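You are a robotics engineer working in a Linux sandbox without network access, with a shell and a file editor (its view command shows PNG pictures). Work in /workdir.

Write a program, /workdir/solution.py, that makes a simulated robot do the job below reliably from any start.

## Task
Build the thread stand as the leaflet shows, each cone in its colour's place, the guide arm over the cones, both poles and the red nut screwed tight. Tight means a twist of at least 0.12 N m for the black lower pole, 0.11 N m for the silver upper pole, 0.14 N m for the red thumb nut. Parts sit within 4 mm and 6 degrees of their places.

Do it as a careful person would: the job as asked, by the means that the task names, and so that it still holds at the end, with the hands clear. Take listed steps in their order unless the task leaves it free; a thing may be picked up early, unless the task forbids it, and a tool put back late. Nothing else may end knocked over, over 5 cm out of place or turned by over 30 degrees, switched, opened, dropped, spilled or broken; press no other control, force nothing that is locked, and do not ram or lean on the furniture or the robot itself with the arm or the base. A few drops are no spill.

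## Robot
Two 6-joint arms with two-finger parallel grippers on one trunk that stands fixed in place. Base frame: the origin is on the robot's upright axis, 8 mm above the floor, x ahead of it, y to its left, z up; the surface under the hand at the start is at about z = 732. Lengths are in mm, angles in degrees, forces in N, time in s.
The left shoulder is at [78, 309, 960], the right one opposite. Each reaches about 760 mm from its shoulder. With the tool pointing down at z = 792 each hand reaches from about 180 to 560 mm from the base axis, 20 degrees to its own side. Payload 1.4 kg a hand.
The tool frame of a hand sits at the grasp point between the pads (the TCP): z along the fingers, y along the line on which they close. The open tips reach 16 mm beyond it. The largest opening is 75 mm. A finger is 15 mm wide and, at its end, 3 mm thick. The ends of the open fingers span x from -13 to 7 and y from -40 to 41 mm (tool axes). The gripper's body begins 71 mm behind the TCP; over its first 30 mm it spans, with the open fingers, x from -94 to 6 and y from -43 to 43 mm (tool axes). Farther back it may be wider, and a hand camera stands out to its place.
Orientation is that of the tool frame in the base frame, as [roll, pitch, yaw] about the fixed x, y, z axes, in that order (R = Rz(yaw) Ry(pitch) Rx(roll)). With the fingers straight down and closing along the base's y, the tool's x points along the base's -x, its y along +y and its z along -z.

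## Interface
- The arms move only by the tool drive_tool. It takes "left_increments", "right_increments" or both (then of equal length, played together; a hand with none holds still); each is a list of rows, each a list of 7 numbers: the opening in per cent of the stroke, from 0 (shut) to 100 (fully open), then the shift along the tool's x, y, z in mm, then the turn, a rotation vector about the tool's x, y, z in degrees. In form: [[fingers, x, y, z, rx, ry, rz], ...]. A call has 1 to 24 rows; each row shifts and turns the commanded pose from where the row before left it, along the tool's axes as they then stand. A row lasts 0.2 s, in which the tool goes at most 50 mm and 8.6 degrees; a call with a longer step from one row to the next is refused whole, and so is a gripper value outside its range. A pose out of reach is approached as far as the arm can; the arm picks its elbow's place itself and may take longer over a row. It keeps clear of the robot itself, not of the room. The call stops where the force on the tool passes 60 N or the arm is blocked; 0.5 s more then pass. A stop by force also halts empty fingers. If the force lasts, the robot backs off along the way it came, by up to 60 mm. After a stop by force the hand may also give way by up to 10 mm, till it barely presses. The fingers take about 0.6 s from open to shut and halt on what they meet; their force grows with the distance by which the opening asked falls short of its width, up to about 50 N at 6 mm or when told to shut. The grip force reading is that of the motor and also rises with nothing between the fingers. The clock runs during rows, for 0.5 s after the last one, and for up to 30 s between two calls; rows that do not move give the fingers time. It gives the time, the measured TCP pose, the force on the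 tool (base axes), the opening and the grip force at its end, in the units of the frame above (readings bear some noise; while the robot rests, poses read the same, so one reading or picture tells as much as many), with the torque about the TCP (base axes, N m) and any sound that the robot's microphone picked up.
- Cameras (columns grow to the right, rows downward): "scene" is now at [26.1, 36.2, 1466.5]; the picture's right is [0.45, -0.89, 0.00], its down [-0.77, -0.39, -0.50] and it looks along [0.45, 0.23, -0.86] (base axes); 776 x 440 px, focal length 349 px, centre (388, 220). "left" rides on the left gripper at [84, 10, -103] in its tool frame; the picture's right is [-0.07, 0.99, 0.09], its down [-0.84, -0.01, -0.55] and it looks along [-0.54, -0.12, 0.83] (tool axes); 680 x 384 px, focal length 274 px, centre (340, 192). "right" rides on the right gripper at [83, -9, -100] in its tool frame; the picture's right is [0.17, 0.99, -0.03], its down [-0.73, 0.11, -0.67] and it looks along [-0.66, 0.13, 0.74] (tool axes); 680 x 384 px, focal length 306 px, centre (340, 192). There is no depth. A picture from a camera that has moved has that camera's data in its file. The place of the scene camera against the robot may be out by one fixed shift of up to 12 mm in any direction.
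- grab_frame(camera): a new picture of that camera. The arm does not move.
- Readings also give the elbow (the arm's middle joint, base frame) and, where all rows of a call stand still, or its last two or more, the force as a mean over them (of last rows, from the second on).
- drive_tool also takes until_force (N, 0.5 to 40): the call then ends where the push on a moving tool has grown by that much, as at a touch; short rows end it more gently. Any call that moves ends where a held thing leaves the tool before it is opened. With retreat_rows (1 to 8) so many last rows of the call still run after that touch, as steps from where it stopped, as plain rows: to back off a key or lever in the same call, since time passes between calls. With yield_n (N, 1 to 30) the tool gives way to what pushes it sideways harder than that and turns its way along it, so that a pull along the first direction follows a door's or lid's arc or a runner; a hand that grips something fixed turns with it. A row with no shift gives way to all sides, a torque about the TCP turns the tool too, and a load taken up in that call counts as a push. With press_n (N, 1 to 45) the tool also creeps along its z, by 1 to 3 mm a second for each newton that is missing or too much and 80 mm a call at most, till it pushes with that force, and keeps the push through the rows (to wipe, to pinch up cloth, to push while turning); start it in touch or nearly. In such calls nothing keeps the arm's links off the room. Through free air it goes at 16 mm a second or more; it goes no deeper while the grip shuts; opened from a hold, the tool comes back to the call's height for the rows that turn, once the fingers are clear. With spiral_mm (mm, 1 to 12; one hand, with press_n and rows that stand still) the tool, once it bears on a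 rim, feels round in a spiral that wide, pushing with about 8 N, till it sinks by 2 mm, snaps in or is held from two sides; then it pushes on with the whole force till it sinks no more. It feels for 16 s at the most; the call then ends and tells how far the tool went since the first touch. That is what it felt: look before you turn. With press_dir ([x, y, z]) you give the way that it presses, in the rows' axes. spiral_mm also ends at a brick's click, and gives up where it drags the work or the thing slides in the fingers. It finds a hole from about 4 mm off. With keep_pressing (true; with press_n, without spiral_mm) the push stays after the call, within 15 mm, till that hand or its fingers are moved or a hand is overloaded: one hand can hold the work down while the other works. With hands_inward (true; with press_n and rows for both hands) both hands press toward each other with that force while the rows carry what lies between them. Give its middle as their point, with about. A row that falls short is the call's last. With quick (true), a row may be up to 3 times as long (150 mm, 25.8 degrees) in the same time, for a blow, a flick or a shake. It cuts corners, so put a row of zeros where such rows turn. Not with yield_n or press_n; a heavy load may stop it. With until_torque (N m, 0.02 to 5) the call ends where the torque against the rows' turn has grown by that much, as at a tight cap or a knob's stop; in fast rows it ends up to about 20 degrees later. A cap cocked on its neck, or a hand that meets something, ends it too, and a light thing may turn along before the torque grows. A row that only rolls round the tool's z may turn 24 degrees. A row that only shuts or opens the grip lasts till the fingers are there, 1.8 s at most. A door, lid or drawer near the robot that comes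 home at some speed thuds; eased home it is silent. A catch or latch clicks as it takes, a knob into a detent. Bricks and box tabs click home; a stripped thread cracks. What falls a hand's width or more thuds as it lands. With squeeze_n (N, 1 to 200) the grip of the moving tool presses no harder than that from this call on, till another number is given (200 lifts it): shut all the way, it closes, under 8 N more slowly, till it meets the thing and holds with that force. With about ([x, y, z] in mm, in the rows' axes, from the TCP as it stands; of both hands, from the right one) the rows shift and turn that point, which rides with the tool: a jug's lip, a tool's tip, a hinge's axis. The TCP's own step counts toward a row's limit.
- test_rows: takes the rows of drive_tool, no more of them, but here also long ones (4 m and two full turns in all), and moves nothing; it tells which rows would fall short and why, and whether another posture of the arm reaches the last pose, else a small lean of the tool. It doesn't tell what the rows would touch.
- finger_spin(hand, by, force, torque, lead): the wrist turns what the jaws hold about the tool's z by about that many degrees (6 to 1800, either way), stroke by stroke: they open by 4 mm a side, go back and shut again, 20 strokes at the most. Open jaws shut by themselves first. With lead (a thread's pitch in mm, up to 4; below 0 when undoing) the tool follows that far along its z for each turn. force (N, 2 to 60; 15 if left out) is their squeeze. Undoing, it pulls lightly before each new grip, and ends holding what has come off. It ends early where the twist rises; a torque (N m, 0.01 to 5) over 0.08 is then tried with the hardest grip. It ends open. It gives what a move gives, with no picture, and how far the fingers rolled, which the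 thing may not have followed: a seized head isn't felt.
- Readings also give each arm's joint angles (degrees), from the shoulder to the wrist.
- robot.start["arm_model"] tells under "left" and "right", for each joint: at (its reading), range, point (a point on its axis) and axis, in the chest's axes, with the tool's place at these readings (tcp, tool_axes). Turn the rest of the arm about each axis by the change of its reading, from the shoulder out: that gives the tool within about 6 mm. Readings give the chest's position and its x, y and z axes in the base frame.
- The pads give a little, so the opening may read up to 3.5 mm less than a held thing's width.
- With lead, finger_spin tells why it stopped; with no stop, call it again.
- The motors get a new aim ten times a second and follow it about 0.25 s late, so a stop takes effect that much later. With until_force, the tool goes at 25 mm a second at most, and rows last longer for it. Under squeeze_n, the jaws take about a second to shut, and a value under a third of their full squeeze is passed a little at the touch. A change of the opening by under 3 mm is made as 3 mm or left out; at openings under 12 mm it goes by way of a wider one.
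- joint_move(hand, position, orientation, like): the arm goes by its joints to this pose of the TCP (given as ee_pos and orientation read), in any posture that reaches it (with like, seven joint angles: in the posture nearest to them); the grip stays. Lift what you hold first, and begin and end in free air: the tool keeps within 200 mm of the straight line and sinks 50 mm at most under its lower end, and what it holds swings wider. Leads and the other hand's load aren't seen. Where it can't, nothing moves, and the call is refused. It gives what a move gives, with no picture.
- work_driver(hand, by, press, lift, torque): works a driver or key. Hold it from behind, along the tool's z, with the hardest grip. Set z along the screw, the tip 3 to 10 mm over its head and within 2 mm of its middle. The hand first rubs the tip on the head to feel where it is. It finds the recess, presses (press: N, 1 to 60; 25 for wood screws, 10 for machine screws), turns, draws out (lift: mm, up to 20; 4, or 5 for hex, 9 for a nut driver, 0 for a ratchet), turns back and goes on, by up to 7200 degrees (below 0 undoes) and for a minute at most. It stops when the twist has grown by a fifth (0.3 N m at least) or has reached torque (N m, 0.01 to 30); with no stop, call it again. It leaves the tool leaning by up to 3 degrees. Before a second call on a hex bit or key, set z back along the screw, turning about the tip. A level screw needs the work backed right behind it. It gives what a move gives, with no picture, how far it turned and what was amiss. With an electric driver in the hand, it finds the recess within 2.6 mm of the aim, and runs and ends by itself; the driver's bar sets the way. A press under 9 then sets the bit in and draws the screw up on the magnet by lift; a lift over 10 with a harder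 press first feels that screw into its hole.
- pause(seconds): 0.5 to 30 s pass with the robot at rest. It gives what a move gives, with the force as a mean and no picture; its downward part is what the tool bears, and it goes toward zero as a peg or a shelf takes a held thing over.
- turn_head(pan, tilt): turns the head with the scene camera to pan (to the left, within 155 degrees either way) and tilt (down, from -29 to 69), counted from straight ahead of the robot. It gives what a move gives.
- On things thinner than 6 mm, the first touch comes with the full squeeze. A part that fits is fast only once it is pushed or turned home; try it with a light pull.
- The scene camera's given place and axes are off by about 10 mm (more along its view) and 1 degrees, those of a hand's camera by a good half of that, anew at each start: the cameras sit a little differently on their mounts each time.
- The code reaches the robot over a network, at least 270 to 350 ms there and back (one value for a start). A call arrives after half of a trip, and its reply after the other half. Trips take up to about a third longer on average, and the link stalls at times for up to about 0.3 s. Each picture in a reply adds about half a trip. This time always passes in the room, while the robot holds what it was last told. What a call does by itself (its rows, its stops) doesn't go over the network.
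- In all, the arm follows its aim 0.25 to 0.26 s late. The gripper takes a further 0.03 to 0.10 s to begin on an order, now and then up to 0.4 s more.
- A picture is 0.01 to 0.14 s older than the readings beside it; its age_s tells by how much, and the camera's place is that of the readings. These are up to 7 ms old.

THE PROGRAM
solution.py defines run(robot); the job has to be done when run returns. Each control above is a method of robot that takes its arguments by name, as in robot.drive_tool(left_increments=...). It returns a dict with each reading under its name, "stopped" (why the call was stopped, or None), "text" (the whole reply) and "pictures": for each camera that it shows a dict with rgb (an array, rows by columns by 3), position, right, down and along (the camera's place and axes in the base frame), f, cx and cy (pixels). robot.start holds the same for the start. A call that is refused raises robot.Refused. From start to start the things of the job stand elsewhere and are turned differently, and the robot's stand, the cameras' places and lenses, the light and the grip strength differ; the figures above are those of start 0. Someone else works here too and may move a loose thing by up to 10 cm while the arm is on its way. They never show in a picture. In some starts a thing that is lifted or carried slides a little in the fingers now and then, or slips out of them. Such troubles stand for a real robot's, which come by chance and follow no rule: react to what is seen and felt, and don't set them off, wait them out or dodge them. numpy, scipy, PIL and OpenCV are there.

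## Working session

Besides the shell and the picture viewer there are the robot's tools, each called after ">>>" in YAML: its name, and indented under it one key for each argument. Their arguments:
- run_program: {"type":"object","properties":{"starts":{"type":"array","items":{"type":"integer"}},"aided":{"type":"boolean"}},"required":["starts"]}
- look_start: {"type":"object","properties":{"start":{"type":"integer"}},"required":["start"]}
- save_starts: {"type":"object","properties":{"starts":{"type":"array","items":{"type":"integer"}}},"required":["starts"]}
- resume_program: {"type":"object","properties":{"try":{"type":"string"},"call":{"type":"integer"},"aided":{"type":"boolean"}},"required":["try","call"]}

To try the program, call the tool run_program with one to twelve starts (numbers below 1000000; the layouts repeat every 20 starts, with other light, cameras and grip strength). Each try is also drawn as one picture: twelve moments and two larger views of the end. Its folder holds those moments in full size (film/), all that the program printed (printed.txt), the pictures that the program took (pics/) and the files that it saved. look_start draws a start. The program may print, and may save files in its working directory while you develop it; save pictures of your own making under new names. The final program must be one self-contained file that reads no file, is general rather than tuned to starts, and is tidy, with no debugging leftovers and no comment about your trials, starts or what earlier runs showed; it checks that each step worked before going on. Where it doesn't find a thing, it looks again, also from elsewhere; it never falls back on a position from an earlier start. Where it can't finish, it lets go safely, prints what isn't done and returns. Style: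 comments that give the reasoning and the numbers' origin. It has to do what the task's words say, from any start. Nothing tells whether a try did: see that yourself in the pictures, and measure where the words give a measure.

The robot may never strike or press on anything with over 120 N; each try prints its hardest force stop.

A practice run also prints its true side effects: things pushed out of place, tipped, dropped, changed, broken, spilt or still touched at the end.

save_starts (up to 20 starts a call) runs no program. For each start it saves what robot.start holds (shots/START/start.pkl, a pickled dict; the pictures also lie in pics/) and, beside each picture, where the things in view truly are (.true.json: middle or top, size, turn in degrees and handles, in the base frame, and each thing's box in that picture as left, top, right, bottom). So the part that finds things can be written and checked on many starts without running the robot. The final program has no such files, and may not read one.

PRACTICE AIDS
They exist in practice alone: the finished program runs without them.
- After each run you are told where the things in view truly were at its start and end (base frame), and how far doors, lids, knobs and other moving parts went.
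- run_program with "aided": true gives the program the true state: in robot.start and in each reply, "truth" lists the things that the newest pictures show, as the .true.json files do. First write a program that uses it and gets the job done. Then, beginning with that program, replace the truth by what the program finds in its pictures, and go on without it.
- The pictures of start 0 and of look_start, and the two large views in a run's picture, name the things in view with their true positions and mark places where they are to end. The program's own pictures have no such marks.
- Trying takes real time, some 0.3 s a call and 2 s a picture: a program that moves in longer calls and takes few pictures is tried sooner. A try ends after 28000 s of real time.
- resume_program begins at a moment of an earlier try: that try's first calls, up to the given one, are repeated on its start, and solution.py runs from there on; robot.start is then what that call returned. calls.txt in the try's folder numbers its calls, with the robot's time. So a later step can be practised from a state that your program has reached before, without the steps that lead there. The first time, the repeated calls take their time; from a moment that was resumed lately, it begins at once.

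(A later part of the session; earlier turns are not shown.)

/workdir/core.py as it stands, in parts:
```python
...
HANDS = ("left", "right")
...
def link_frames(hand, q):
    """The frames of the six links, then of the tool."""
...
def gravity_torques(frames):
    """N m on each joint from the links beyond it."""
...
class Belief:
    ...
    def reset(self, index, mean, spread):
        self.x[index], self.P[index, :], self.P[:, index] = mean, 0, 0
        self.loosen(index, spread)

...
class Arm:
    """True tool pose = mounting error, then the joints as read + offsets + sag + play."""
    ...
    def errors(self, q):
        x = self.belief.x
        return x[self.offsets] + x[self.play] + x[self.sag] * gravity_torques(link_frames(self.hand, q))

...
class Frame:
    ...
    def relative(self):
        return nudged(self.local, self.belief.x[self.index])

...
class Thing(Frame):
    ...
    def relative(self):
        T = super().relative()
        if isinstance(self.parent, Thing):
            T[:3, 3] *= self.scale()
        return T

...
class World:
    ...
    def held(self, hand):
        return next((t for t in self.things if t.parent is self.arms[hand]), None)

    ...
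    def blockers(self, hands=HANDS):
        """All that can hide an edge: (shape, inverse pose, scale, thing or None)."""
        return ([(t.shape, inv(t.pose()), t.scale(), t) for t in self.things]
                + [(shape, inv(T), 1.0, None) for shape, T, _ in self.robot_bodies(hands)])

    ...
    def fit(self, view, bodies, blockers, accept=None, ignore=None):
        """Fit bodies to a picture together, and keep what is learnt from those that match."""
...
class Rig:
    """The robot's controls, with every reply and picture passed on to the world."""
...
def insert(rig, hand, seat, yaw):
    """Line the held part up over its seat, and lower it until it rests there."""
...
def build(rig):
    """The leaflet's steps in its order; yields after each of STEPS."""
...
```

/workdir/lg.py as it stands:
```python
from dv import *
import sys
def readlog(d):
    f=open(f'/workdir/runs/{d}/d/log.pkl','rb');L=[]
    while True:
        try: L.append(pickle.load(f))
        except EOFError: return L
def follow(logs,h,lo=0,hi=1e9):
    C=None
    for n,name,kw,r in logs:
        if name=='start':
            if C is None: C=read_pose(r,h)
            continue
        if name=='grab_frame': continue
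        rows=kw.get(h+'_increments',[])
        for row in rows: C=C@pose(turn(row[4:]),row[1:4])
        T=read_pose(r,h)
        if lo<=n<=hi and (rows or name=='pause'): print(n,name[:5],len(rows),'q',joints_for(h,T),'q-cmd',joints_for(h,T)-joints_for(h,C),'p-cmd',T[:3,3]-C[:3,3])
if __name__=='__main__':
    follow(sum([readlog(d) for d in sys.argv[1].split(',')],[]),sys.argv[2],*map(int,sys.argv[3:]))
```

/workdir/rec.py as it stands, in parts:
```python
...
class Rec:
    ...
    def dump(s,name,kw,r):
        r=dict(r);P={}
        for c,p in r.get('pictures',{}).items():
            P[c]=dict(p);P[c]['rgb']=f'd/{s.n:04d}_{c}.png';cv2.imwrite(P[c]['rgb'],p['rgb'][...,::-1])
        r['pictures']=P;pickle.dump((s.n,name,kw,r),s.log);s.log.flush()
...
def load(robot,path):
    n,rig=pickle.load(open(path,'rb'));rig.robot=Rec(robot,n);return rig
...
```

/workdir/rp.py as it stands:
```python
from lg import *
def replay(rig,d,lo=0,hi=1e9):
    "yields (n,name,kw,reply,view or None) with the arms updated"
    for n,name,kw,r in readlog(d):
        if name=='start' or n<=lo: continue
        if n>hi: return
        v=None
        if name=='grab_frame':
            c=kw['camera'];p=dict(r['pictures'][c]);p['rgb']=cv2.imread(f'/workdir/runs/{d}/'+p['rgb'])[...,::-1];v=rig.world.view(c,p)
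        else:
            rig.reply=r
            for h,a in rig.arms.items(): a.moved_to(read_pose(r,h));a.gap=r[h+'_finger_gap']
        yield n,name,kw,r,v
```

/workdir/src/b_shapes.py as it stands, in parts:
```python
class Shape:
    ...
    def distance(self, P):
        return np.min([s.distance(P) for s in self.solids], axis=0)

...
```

View /tmp/m.png

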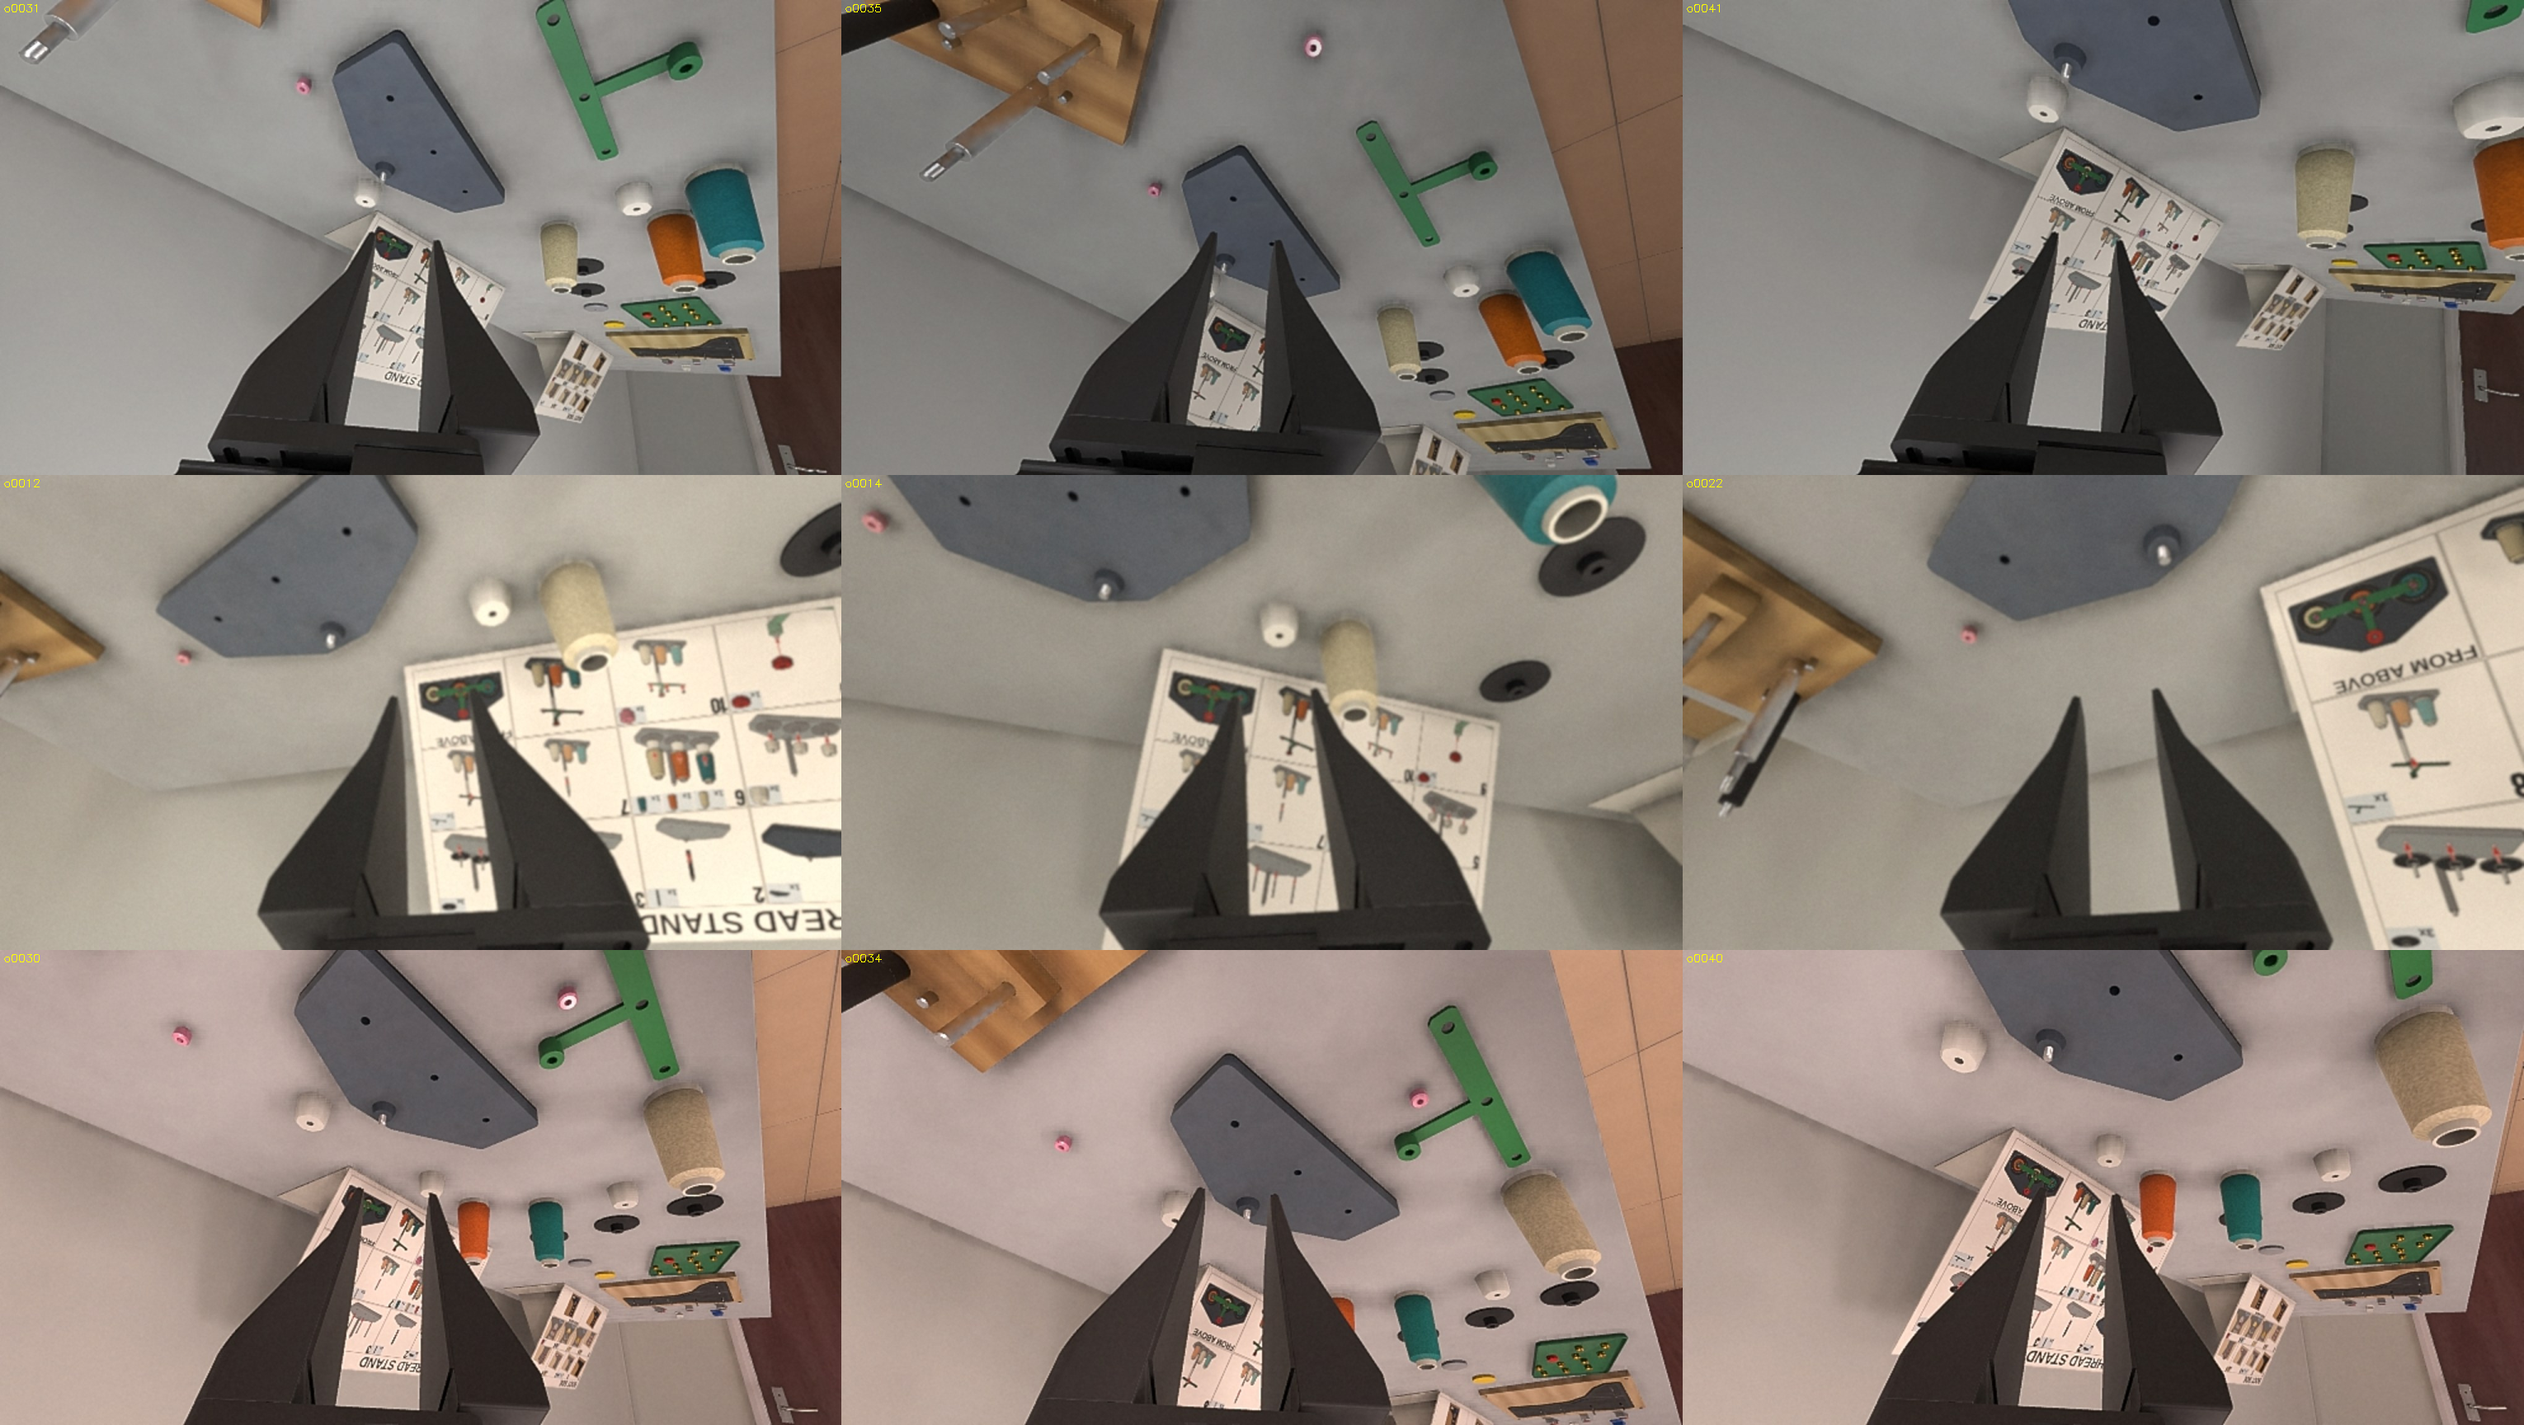

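```bash
cd /workdir; cat > /tmp/a.py <<E
import sys;sys.path.insert(0,'/workdir')
from rp import *
for s in range(101,109):
    p=sorted(glob.glob(f'runs/016_start{s}/d/ck_*.pkl'),key=os.path.getmtime)[-1]
    n,rig,res=pickle.load(open(p,'rb'));w=rig.world
    print(s,[(w.cameras[h].relative()[:3,3],round(PALM.distance(w.cameras[h].relative()[None,:3,3])[0],1)) for h in HANDS])
E
python /tmp/a.py; sed -n '/^272 /,/^372 /p' runs/016_start102/d/out.txt | cut -c1-120
```

```text
101 [(array([  83.81,   14.29, -102.59]), np.float64(2.3)), (array([  85.29,   -2.75, -101.4 ]), np.float64(0.6))]
102 [(array([  92.46,   17.75, -111.47]), np.float64(5.8)), (array([ 87.22,  -8.66, -99.42]), np.float64(2.6))]
103 [(array([ 71.8 ,   8.66, -99.61]), np.float64(2.4)), (array([ 79.67, -11.3 , -98.18]), np.float64(3.8))]
104 [(array([  83.21,    6.59, -103.44]), np.float64(-1.4)), (array([  86.09,   -3.29, -101.66]), np.float64(0.3))]
105 [(array([  84.44,   18.5 , -104.68]), np.float64(6.5)), (array([ 75.04,  -8.7 , -99.5 ]), np.float64(2.5))]
106 [(array([ 82.61,   5.4 , -97.02]), np.float64(5.0)), (array([ 75.57, -10.9 , -91.07]), np.float64(10.9))]
107 [(array([  96.71,    9.37, -115.72]), np.float64(8.7)), (array([  87.5 ,  -16.26, -101.37]), np.float64(4.3))]
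108 [(array([  98.22,    7.56, -112.19]), np.float64(10.2)), (array([  88.27,    0.91, -102.17]), np.float64(0.3))]
272 refit spindle 1.3 mm 0.4 deg 0.10>0.97
272 refit upper pole 5.8 mm 0.0 deg 0.39>0.99
287 forgot [] found 0
291    hover [-0.3   0.13  2.44] m 0.94 F [2.5, -0.4, 0.0] 6.5
292   > stopped in row 4 (left hand): the force on the tool changed by as much as was asked; the commanded pose now lies
292    lower 6 [ 0.62 -0.05  0.26] m 0.94 F [-6.2, 0.7, 5.5] 6.5
293    rest [0.87 0.01 0.21] m 0.90 F [-6.2, 0.7, 5.5] 6.5
296 forgot [] found 0
301    hover [0.17 0.06 2.91] m 0.88 F [-1.7, -0.4, 0.1] 6.5
302   > stopped in row 5 (left hand): the force on the tool changed by as much as was asked; the commanded pose now lies
302    lower 6 [ 0.45 -0.09 -0.11] m 0.88 F [-3.8, 0.6, 8.3] 6.5
303    rest [ 0.91 -0.6   0.17] m 0.90 F [-3.8, 0.6, 8.3] 6.5
306 forgot [] found 0
316    hover [0.46 0.29 3.01] m 0.94 F [2.2, -1.2, -1.7] 6.5
317   > stopped in row 5 (left hand): the force on the tool changed by as much as was asked; the commanded pose now lies
317    lower 6 [-0.17 -0.65 -0.16] m 0.94 F [-2.9, 0.3, 3.9] 6.5
318    rest [ 0.18 -0.38  0.17] m 0.92 F [-2.9, 0.3, 3.9] 6.5
321 forgot [] found 0
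325    hover [0.22 0.26 3.41] m 0.98 F [-0.8, -0.3, 0.4] 6.5
326   > stopped in row 5 (left hand): the force on the tool changed by as much as was asked; the commanded pose now lies
326    lower 6 [ 0.38  0.78 -0.12] m 0.98 F [-8.1, 0.3, 6.7] 6.5
327    rest [0.38 0.87 0.24] m 0.98 F [-8.1, 0.3, 6.7] 6.5
330 forgot [] found 0
337    hover [-1.03 -0.35  2.92] m 0.93 F [-2.4, 0.1, 1.6] 6.5
338   > stopped in row 5 (left hand): the force on the tool changed by as much as was asked; the commanded pose now lies
338    lower 6 [ 0.39  0.19 -0.03] m 0.93 F [-8.5, 0.3, 9.3] 6.5
339    rest [ 0.68 -0.25  0.06] m 0.98 F [-8.5, 0.3, 9.3] 6.5
342 forgot [] found 0
350    hover [ 0.6  -0.36  2.78] m 0.98 F [-3.7, -0.2, 1.5] 6.5
351    lower 6 [ 7.5  -0.86  0.39] m 0.98 F [-3.1, 0.4, 5.6] 6.5
353    rest [ 9.13 -2.01  1.78] m 0.98 F [-2.3, 0.3, -0.1] 6.5
356 forgot [] found 0
361    hover [-0.6   1.32  3.58] m 0.98 F [-0.4, -0.8, 1.6] 6.5
362    lower 6 [-1.26  1.48 -6.81] m 0.98 F [-1.6, -1.5, 2.4] 6.5
363   > stopped in row 5 (left hand): the force on the tool changed by as much as was asked; the commanded pose now lies
363    lower 19 [  0.12   0.15 -14.55] m 0.98 F [-6.1, 0.0, 6.6] 6.5
364    rest [  1.01   0.61 -14.11] m 0.97 F [-6.1, 0.0, 6.6] 6.5
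367    left [ -0.01   0.02 -14.87] m 0.97 F [2.8, 0.9, -2.5] 25.5
367 == done 5 fit_part spindle t=571 real 509 cpu 33
368 dish [302.04 673.8  735.89] 53 Hold(hand='left', height=7, bite=0, pitch=42, side=None) True
395    hover [0.43 0.36 3.01] m 0.97 F [2.9, -1.1, 0.1] 19.4
396    lower 6 [-0.57  0.32 -4.99] m 0.97 F [-0.4, 0.0, 2.4] 19.4
397    lower 76 [  0.29  -0.35 -75.35] m 0.97 F [0.0, -1.1, 3.3] 19.4
398    lower 92 [  0.5    0.24 -89.67] m 0.97 F [-6.3, 3.2, 13.3] 19.4
400    rest [  1.43   0.03 -88.62] m 0.93 F [-6.9, 3.2, 8.3] 19.4
403    left [ -0.08  -0.04 -88.24] m 0.92 F [4.4, -1.6, -1.5] 38.4
403 == done 6 fit_part dish t=637 real 578 cpu 36
404 dish [378.29 598.91 736.08] 55 Hold(hand='left', height=7, bite=0, pitch=42, side=None) True
421 refit spindle 0.3 mm 0.8 deg 0.41>1.00
425    hover [0.02 0.53 2.87] m 0.92 F [0.2, -1.0, 1.1] 19.6
426    lower 6 [ 0.32 -0.49 -6.69] m 0.92 F [0.0, -0.3, 2.4] 19.6
427    lower 76 [  0.89   0.69 -76.71] m 0.92 F [-1.7, -0.4, 2.1] 19.6
428   > stopped in row 6 (left hand): the force on the tool changed by as much as was asked; the commanded pose now lies
428    lower 92 [  0.23  -0.35 -88.85] m 0.92 F [-6.2, 1.9, 6.1] 19.6
429 refit spindle 0.1 mm 1.4 deg 0.36>1.00
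429    rest [  0.08  -1.9  -88.46] m 0.99 F [-6.2, 1.9, 6.1] 19.6
432    left [ -0.28  -1.13 -89.36] m 0.75 F [4.2, -1.5, -2.4] 38.6
432 == done 7 fit_part dish t=694 real 641 cpu 40
433 dish [576.94 647.41 736.03] 52 Hold(hand='left', height=7, bite=0, pitch=42, side=None) True
457    hover [ 0.13 -0.    2.92] m 0.92 F [2.4, -0.7, 0.6] 19.8
458    lower 6 [-0.43 -0.6  -5.53] m 0.92 F [0.5, 0.0, 2.2] 19.8
459    lower 76 [  0.48  -1.63 -75.81] m 0.92 F [0.1, 0.1, 2.2] 19.8
460   > stopped in row 6 (left hand): the force on the tool changed by as much as was asked; the commanded pose now lies
460    lower 92 [ -0.05   0.04 -88.82] m 0.92 F [-1.5, -0.4, 6.9] 19.8
461    rest [  0.42   0.11 -88.57] m 0.94 F [-1.5, -0.4, 6.9] 19.8
464    left [  0.    -0.13 -88.2 ] m 0.99 F [3.6, 0.2, -2.0] 37.8
464 == done 8 fit_part dish t=758 real 712 cpu 44
465 centre [335.39 358.21 736.16] 11 Hold(hand='left', height=12, bite=0, pitch=36, side=None) True
492    hover [-1.5   0.01  1.92] m 0.99 F [4.8, -1.5, -0.6] 36.3
493    lower 6 [-0.6  -0.8  -4.04] m 0.99 F [-2.1, 0.7, 0.7] 36.3
494    lower 59 [  0.03  -0.15 -56.52] m 0.99 F [-0.7, 0.1, 2.2] 36.1
495    lower 75 [  0.63  -0.56 -72.23] m 0.99 F [-4.0, 1.1, 9.0] 36.1
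497    rest [  1.07   0.52 -71.45] m 0.80 F [-5.5, 2.7, 5.0] 36.1
500    left [ -0.11   0.07 -71.49] m 0.79 F [0.2, -1.1, -2.2] 53.0
500 == done 9 fit_part centre t=823 real 785 cpu 51
501 centre [293.97 479.08 736.1 ] 13 Hold(hand='left', height=12, bite=0, pitch=36, side=None) True
522 refit spindle 0.5 mm 1.5 deg 0.64>0.97
527    hover [-0.26  0.17  2.21] m 0.96 F [-1.6, 0.6, -0.7] 36.7
528    lower 6 [ 0.08  0.38 -5.54] m 0.96 F [-2.0, 0.5, 1.4] 36.7
529    lower 59 [ -3.11  -1.54 -57.69] m 0.96 F [0.0, -0.3, 2.4] 36.7
530    lower 75 [ -3.49  -0.86 -72.96] m 0.96 F [-3.5, -0.1, 8.3] 36.7
532    rest [ -3.13  -0.72 -72.34] m 0.87 F [-3.5, 0.2, 4.8] 36.7
535 refit spindle 0.8 mm 0.8 deg 0.28>0.94
535 refit spindle 0.9 mm 0.9 deg 0.46>0.93
535 refit lower pole 1.2 mm 0.3 deg 0.16>0.99
535 refit dish 0.9 mm 0.2 deg 0.44>0.97
535 refit dish 1.1 mm 0.1 deg 0.22>0.94
535 refit dish 0.7 mm 0.5 deg 0.54>0.85
535    left [  0.55   1.22 -73.11] m 0.57 F [4.4, 0.0, -1.1] 52.6
535 == done 10 fit_part centre t=892 real 866 cpu 59
536 centre [444.48 383.22 736.05] 5 Hold(hand='left', height=12, bite=0, pitch=36, side=None) True
562    hover [ 0.5  -0.13  2.87] m 0.93 F [-0.8, 1.0, -1.5] 36.9
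563    lower 6 [-1.33 -0.07 -5.68] m 0.93 F [-0.2, 1.2, 1.3] 36.9
564    lower 59 [ -3.2   -0.4  -57.92] m 0.93 F [0.2, 0.5, 2.0] 36.9
565    lower 75 [ -2.82  -0.91 -72.25] m 0.93 F [-2.6, -0.1, 11.2] 36.9
567    rest [ -2.24   0.29 -71.58] m 0.95 F [-3.1, 1.0, 7.4] 36.9
570    left [ -0.26  -0.1  -72.22] m 0.95 F [3.4, 0.0, -2.2] 52.8
570 == done 11 fit_part centre t=954 real 941 cpu 65
571 orange cone [364.82 454.38 736.09] 4 Hold(hand='left', height=76, bite=9, pitch=36, side=None) True
597    hover [-0.32 -0.06  3.63] m 0.92 F [4.6, -3.0, -0.5] 44.3
598    lower 6 [-1.59 -0.79 -5.22] m 0.92 F [2.5, -0.4, 0.5] 44.3
599    lower 72 [ -4.94  -1.55 -71.07] m 0.92 F [-1.8, 1.8, 1.3] 44.3
600    lower 88 [  0.68  -0.65 -85.17] m 0.92 F [-5.5, 2.6, 4.9] 44.3
602 refit spindle 0.6 mm 0.8 deg 0.24>0.86
602 refit centre 0.4 mm 2.4 deg 0.42>0.64
602    rest [  1.77  -1.14 -84.55] m 0.77 F [1.6, -1.2, 3.0] 44.3
605    left [ -0.06  -0.95 -84.42] m 0.90 F [4.2, -1.7, -1.0] 64.2
605 == done 12 fit_part orange cone t=1010 real 1002 cpu 67
606 cream cone [451.88 495.22 736.11] 1 Hold(hand='left', height=76, bite=9, pitch=36, side=None) True
627    hover [ 0.06 -0.2   3.49] m 0.86 F [-2.3, 0.9, -1.4] 45.4
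628    lower 6 [-1.31 -0.58 -7.66] m 0.86 F [3.5, -1.3, 0.1] 45.4
629    lower 72 [ -3.14  -1.5  -71.74] m 0.86 F [0.3, 0.3, 0.8] 45.4
630    lower 88 [ -1.7   -0.99 -85.26] m 0.86 F [-3.1, 0.9, 8.5] 45.4
632    rest [ -0.68  -0.07 -84.51] m 0.77 F [-5.3, 1.7, 2.0] 45.4
635    left [ -0.11  -0.22 -83.52] m 0.86 F [3.1, -0.4, -0.9] 64.4
635 == done 13 fit_part cream cone t=1056 real 1064 cpu 70
636 teal cone [543.29 499.42 736.16] 1 Hold(hand='left', height=76, bite=9, pitch=36, side=None) True
652    hover [0.07 0.21 3.41] m 0.86 F [1.2, -0.1, 0.5] 45.6
653    lower 6 [-0.5   0.11 -5.5 ] m 0.86 F [1.0, 0.1, 1.3] 45.6
654    lower 72 [ -2.38   0.72 -72.26] m 0.86 F [-1.0, 0.1, 1.8] 45.6
655    lower 88 [ -0.45  -0.69 -85.2 ] m 0.86 F [-0.5, 0.8, 6.4] 45.6
657    rest [ -0.29   0.8  -84.73] m 0.71 F [0.8, -0.1, 5.5] 45.4
660    left [ -0.18   0.51 -85.08] m 0.84 F [2.3, -0.3, -0.9] 63.5
660 == done 14 fit_part teal cone t=1096 real 1122 cpu 72
661 upper pole [ 576.46 -113.31  757.54] 12 Hold(hand='left', height=70, bite=11, pitch=54, side=None) True
681    hover [0.18 0.17 3.65] m 0.82 F [-0.3, -0.8, 1.5] 14.1
682    lower 6 [ 3.02 -0.05 -0.32] m 0.82 F [-4.1, 1.2, 8.8] 14.1
684    rest [ 5.34 -0.21  1.04] m 0.93 F [-7.0, 2.0, -1.0] 14.1
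692    hover [-0.18 -0.04  3.75] m 0.93 F [-3.3, 0.8, -1.3] 14.1
693    lower 6 [ 0.81  0.25 -1.43] m 0.93 F [-3.4, 2.2, 8.9] 14.1
695    rest [ 0.63 -1.01 -0.68] m 0.85 F [1.6, 0.1, 5.1] 14.1
707    hover [ 0.73 -0.11  2.93] m 0.93 F [-0.1, 0.1, -2.1] 14.1
708    lower 6 [-0.49 -0.52 -4.64] m 0.93 F [0.3, 0.4, 1.2] 14.1
709    lower 9 [-0.68 -0.5  -6.74] m 0.93 F [0.3, -0.3, -0.3] 14.1
711    rest [ 0.14 -1.38 -5.42] m 0.91 F [-4.5, 1.7, -4.3] 14.1
714    left [ 0.   -0.02 -5.91] m 0.81 F [3.6, -0.1, 0.4] 33.1
714 == done 15 fit_part upper pole t=1167 real 1232 cpu 78
714 strokes (Hold(hand='left', height=70, bite=11, pitch=48, side=None), np.float64(48.57322292419426), np.float64(-71.4
725  stroke 0 0.06 3.0 0.9743589743589743 None
732  stroke 1 0.11 2.7 0.9743589743589743 None
740  stroke 2 0.05 2.2 0.9743589743589743 None
747  stroke 3 0.06 1.8 0.9625 None
755  stroke 4 0.08 1.4 0.9878048780487805 None
762  stroke 5 0.10 0.9 0.9873417721518988 None
769  stroke 6 0.05 0.5 0.975 None
776  stroke 7 0.14 0.3 0.975 None
783  stroke 8 0.06 -0.1 0.9625 None
790   > stopped in row 10 (left hand): the torque grew by the amount asked; the commanded pose is now the measured one
790  stroke 9 -0.01 -0.2 0.9487179487179487 stopped in row 10 (left hand): the torque grew by the amount asked; the comm
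798  final [0.67 0.69] -0.3666364420758441
800 == done 16 screw upper pole t=1335 real 1686 cpu 80
801 guide arm [337.95 185.88 736.08] 88 Hold(hand='left', height=8, bite=0, pitch=42, side=340) [[  0.     0.     1.  ]
 [389.92 500.13 736.12]]
804 refit teal cone 1.7 mm 1.4 deg 0.40>0.84
816 !! Trying again: no free way for the left arm
818 !! Trying again: the seat of the guide arm is out of reach
820 !! Trying again: the seat of the guide arm is out of reach
822 !! Trying again: the seat of the guide arm is out of reach
824 !! Trying again: the seat of the guide arm is out of reach
826 !! Trying again: the seat of the guide arm is out of reach
828 !! Trying again: the seat of the guide arm is out of reach
830 FAILED Traceback (most recent call last):
  File "/workdir/full.py", line 57, in go
    for _ in build(rig): pass
             ~~~~~^^^^^
  File "/workdir/core.py", line 2230, in build
    guide = persist(rig, fit_part, Seat("guide arm", upper, Z * UPPER_TOP, UPPER_TOP - UPPER_SHOULDER))
  File "/workdir/full.py", line 43, in g
    r=f(rig,*a,**k);S['res'].append(r)
  File "/workdir/core.py", line 2138, in persist
    return step(rig, *arguments)
  File "/workdir/core.py", line 2187, in fit_part
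    raise Trouble("the seat of the %s is out of reach" % kind)
core.Trouble: the seat of the guide arm is out of reach

830 END NoWay('no free way for the left arm')
830 == done end t=1382 real 1829 cpu 150
```

```bash
cd /workdir; cat sub.py mont.py | head -40; python mont.py /tmp/m.png 3 0.5 runs/016_start102/d/o0287.jpg runs/016_start102/d/o0286.jpg runs/016_start103/d/o0206.jpg runs/016_start103/d/o0241.jpg runs/016_start103/d/o0441.jpg runs/016_start103/d/o0471.jpg runs/016_start105/d/o1137.jpg runs/016_start105/d/o1142.jpg runs/016_start106/d/o0893.jpg
```

```text
def sub(f,a,b,n=1):
    if '/' not in f and not f.endswith('.py'):
        import glob; f=glob.glob(f'/workdir/src/{f}_*.py')[0]
    s=open(f).read(); assert a in s,(f,a); assert n!=1 or s.count(a)==1,('many',f,a); open(f,'w').write(s.replace(a,b))
def cut(f,a,b,new):
    "replace from marker a up to (not including) marker b (None: end)"
    if '/' not in f and not f.endswith('.py'):
        import glob; f=glob.glob(f'/workdir/src/{f}_*.py')[0]
    s=open(f).read(); i=s.index(a); j=len(s) if b is None else s.index(b,i+1); open(f,'w').write(s[:i]+new+s[j:])
import sys,cv2,numpy as np
# mont.py out cols scale files...
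out,cols,sc=sys.argv[1],int(sys.argv[2]),float(sys.argv[3]); ims=[]
for f in sys.argv[4:]:
    crop=None
    if '@' in f: f,c=f.split('@'); crop=[int(v) for v in c.split(',')]
    import glob; f=sorted(glob.glob(f))[0]; im=cv2.imread(f)
    if crop: im=im[crop[1]:crop[3],crop[0]:crop[2]]
    im=cv2.resize(im,None,fx=sc,fy=sc,interpolation=cv2.INTER_CUBIC if sc>1 else cv2.INTER_AREA)
    cv2.putText(im,f.split('/')[-1][:-4],(4,14),0,0.45,(0,255,255),1); ims.append(im)
H=max(i.shape[0] for i in ims);W=max(i.shape[1] for i in ims)
M=np.zeros((H*-(-len(ims)//cols),W*cols,3),np.uint8)
for k,im in enumerate(ims): M[k//cols*H:k//cols*H+im.shape[0],k%cols*W:k%cols*W+im.shape[1]]=im
cv2.imwrite(out,M)
```

View /tmp/m.png

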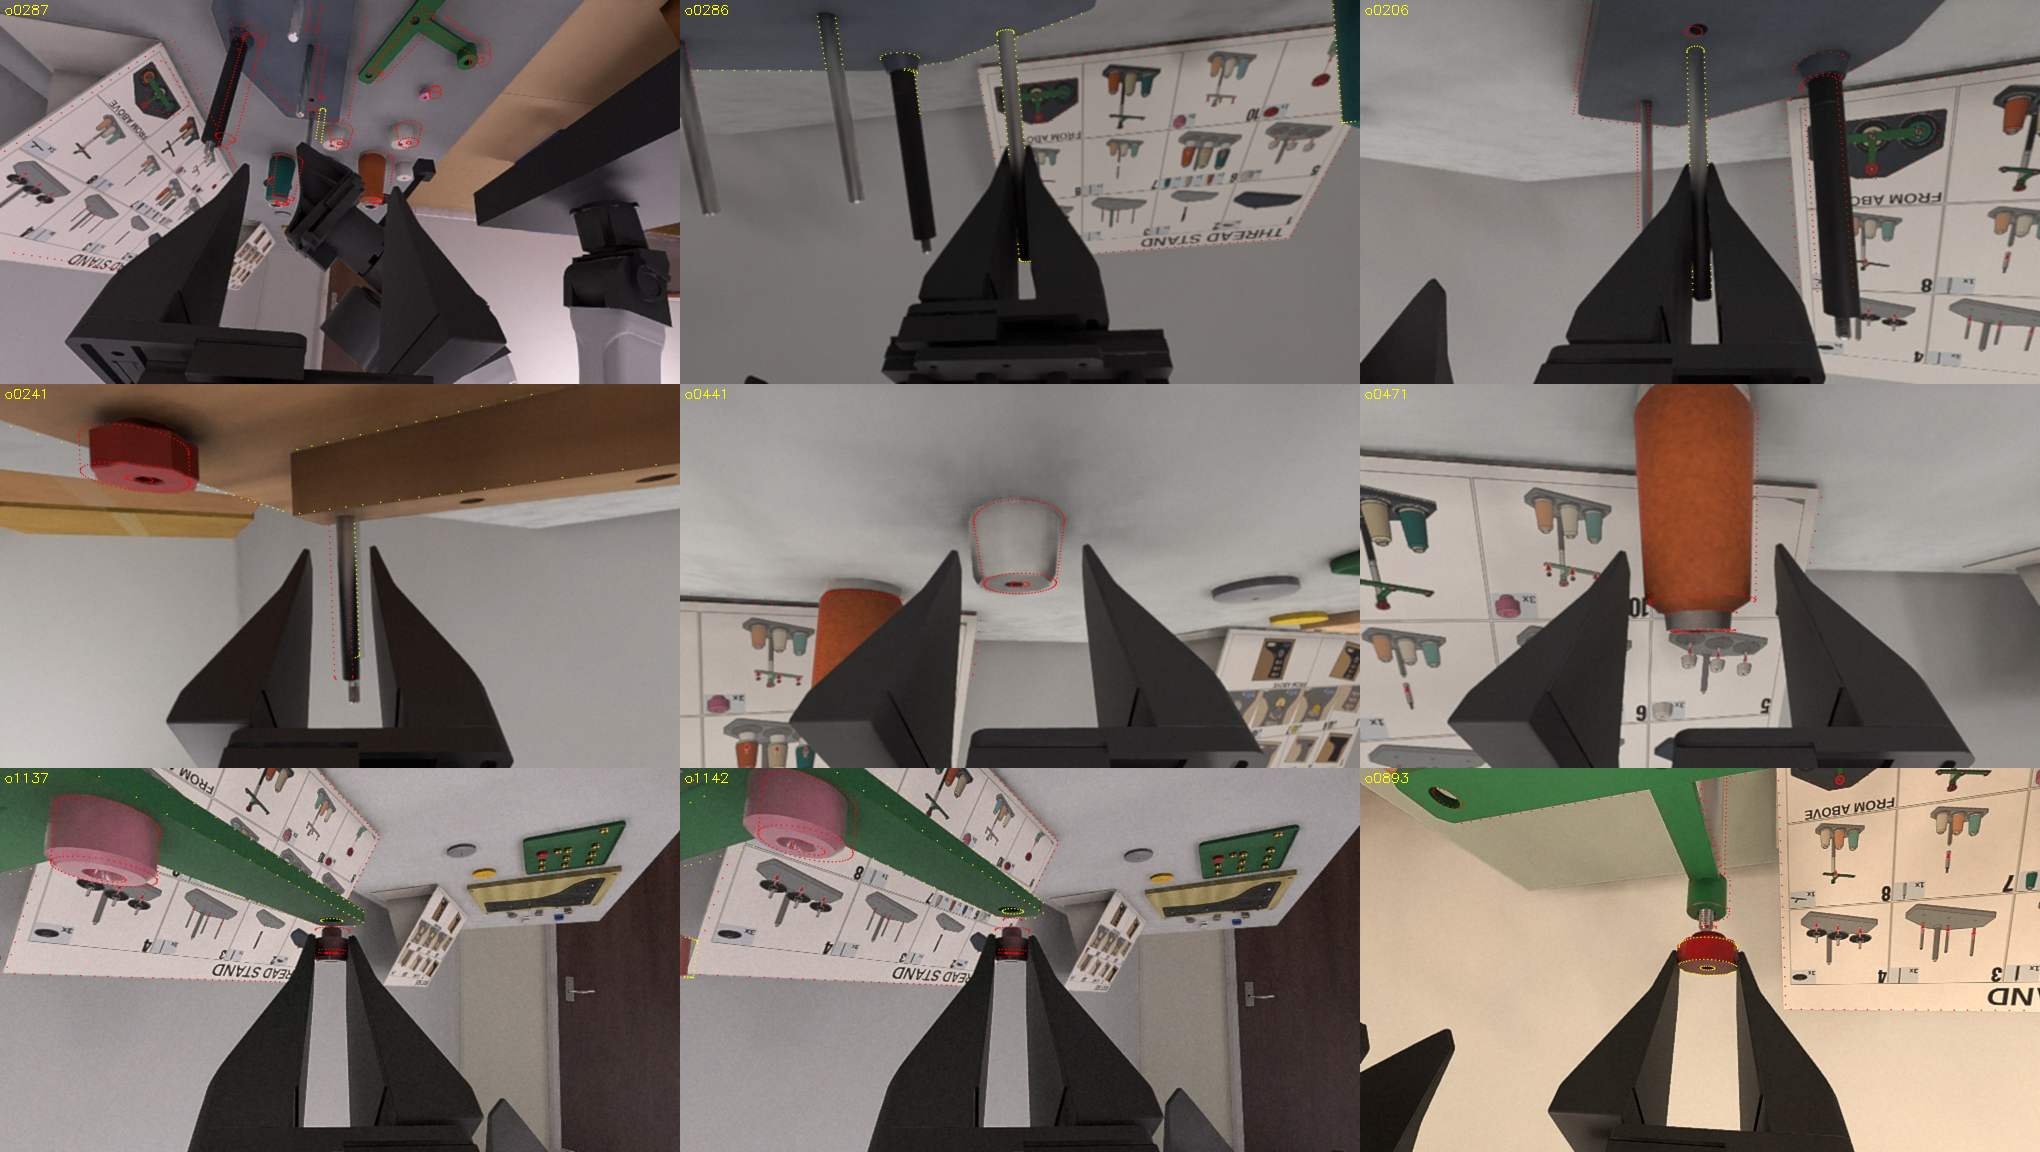

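```bash
cd /workdir; mkdir -p old16; cp core.py full.py dv.py rec.py lg.py old16/; cat > mock.py <<'E'
"""re-run the program that made a run on its logged replies (same code => same calls)"""
import pickle,cv2
class Done(BaseException): pass
class Mock:
    class Refused(Exception): pass
    def __init__(s,d):
        s.d=d;f=open(f'/workdir/runs/{d}/d/log.pkl','rb');s.L=[]
        while True:
            try: s.L.append(pickle.load(f))
            except EOFError: break
        s.i=0;s.n=s.L[0][0];s.start=s.load(s.L[0][3])
    def load(s,r):
        r=dict(r);r['pictures']={c:dict(p,rgb=cv2.imread(f'/workdir/runs/{s.d}/'+p['rgb'])[...,::-1]) for c,p in r['pictures'].items()};return r
    def __getattr__(s,name):
        def f(**kw):
            s.i+=1
            if s.i>=len(s.L): raise Done('end')
            s.n,nm,k,r=s.L[s.i]
            if nm!=name or k.get('camera')!=kw.get('camera'): raise Done(('diverged',s.n,nm,name))
            return s.load(r)
        return f
E
cat > /tmp/a.py <<'E'
import sys;sys.path[:0]=['/workdir/old16','/workdir']
from dv import *
import core,copy
from mock import *
core.trace=lambda*a:0;core.debug=lambda*a:0;core.print=lambda*a:0
d=sys.argv[1];robot=Mock(d);rig=Rig(robot);w=rig.world;R=[];last={h:[np.zeros(6),None] for h in HANDS}
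_mt=Arm.moved_to
def mt(a,read):
    q=a.q.copy();_mt(a,read);dq=a.q-q;L=last[a.hand];L[0]=np.clip(L[0]+dq,-3,3)
Arm.moved_to=mt
_ku=core.keep_up
os.makedirs(f'/workdir/snap/{d}',exist_ok=True)
def ku(w,v):
    a=v.camera.parent
    pickle.dump(w,open(f'/workdir/snap/{d}/{robot.n}.pkl','wb'))
    if isinstance(a,Arm) and robot.n>46:
        b=w.belief;x,P=b.x.copy(),b.P.copy();keep=[(t.shown,t.match,t.support) for t in w.things]
        b.reset(a.play,0,[.5,.3,.3,.5,1,1])
        f=w.fit(v,[t for t in w.things if t.steady and not isinstance(t.parent,Arm)],w.blockers())
        if f: R.append(dict(n=robot.n,h=a.hand,q=a.q.copy(),play=b.x[a.play].copy(),P=b.P[np.ix_(a.play,a.play)].copy(),tau=gravity_torques(link_frames(a.hand,a.q)),dir=last[a.hand][0].copy(),nf=len(f),err=a.errors(a.q),held=w.held(a.hand) is not None,F=rig.reply[a.hand+'_force'],cal=b.x[:60].copy()))
        b.x,b.P=x,P
        for t,k in zip(w.things,keep): t.shown,t.match,t.support=k
    return _ku(w,v)
core.keep_up=ku
try:
    for _ in build(rig): pass
except (Done,Trouble) as e: print(d,repr(e))
pickle.dump(R,open(f'/tmp/R_{d}.pkl','wb'));print(d,len(R),robot.n)
E
cd /tmp; time (printf '016_start%s\n' 102 103 105 106 107 | xargs -P2 -n1 python /tmp/a.py); du -sh /workdir/snap
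```

```text
016_start103 253 1182
016_start102 Trouble('the seat of the guide arm is out of reach')
016_start102 170 830
016_start105 252 1174
016_start106 261 1214
016_start107 Trouble('no hand can bring a nut to its seat')
016_start107 295 1263
1.5G	/workdir/snap
real	6m22.923s
user	10m44.929s
sys	0m8.983s
```

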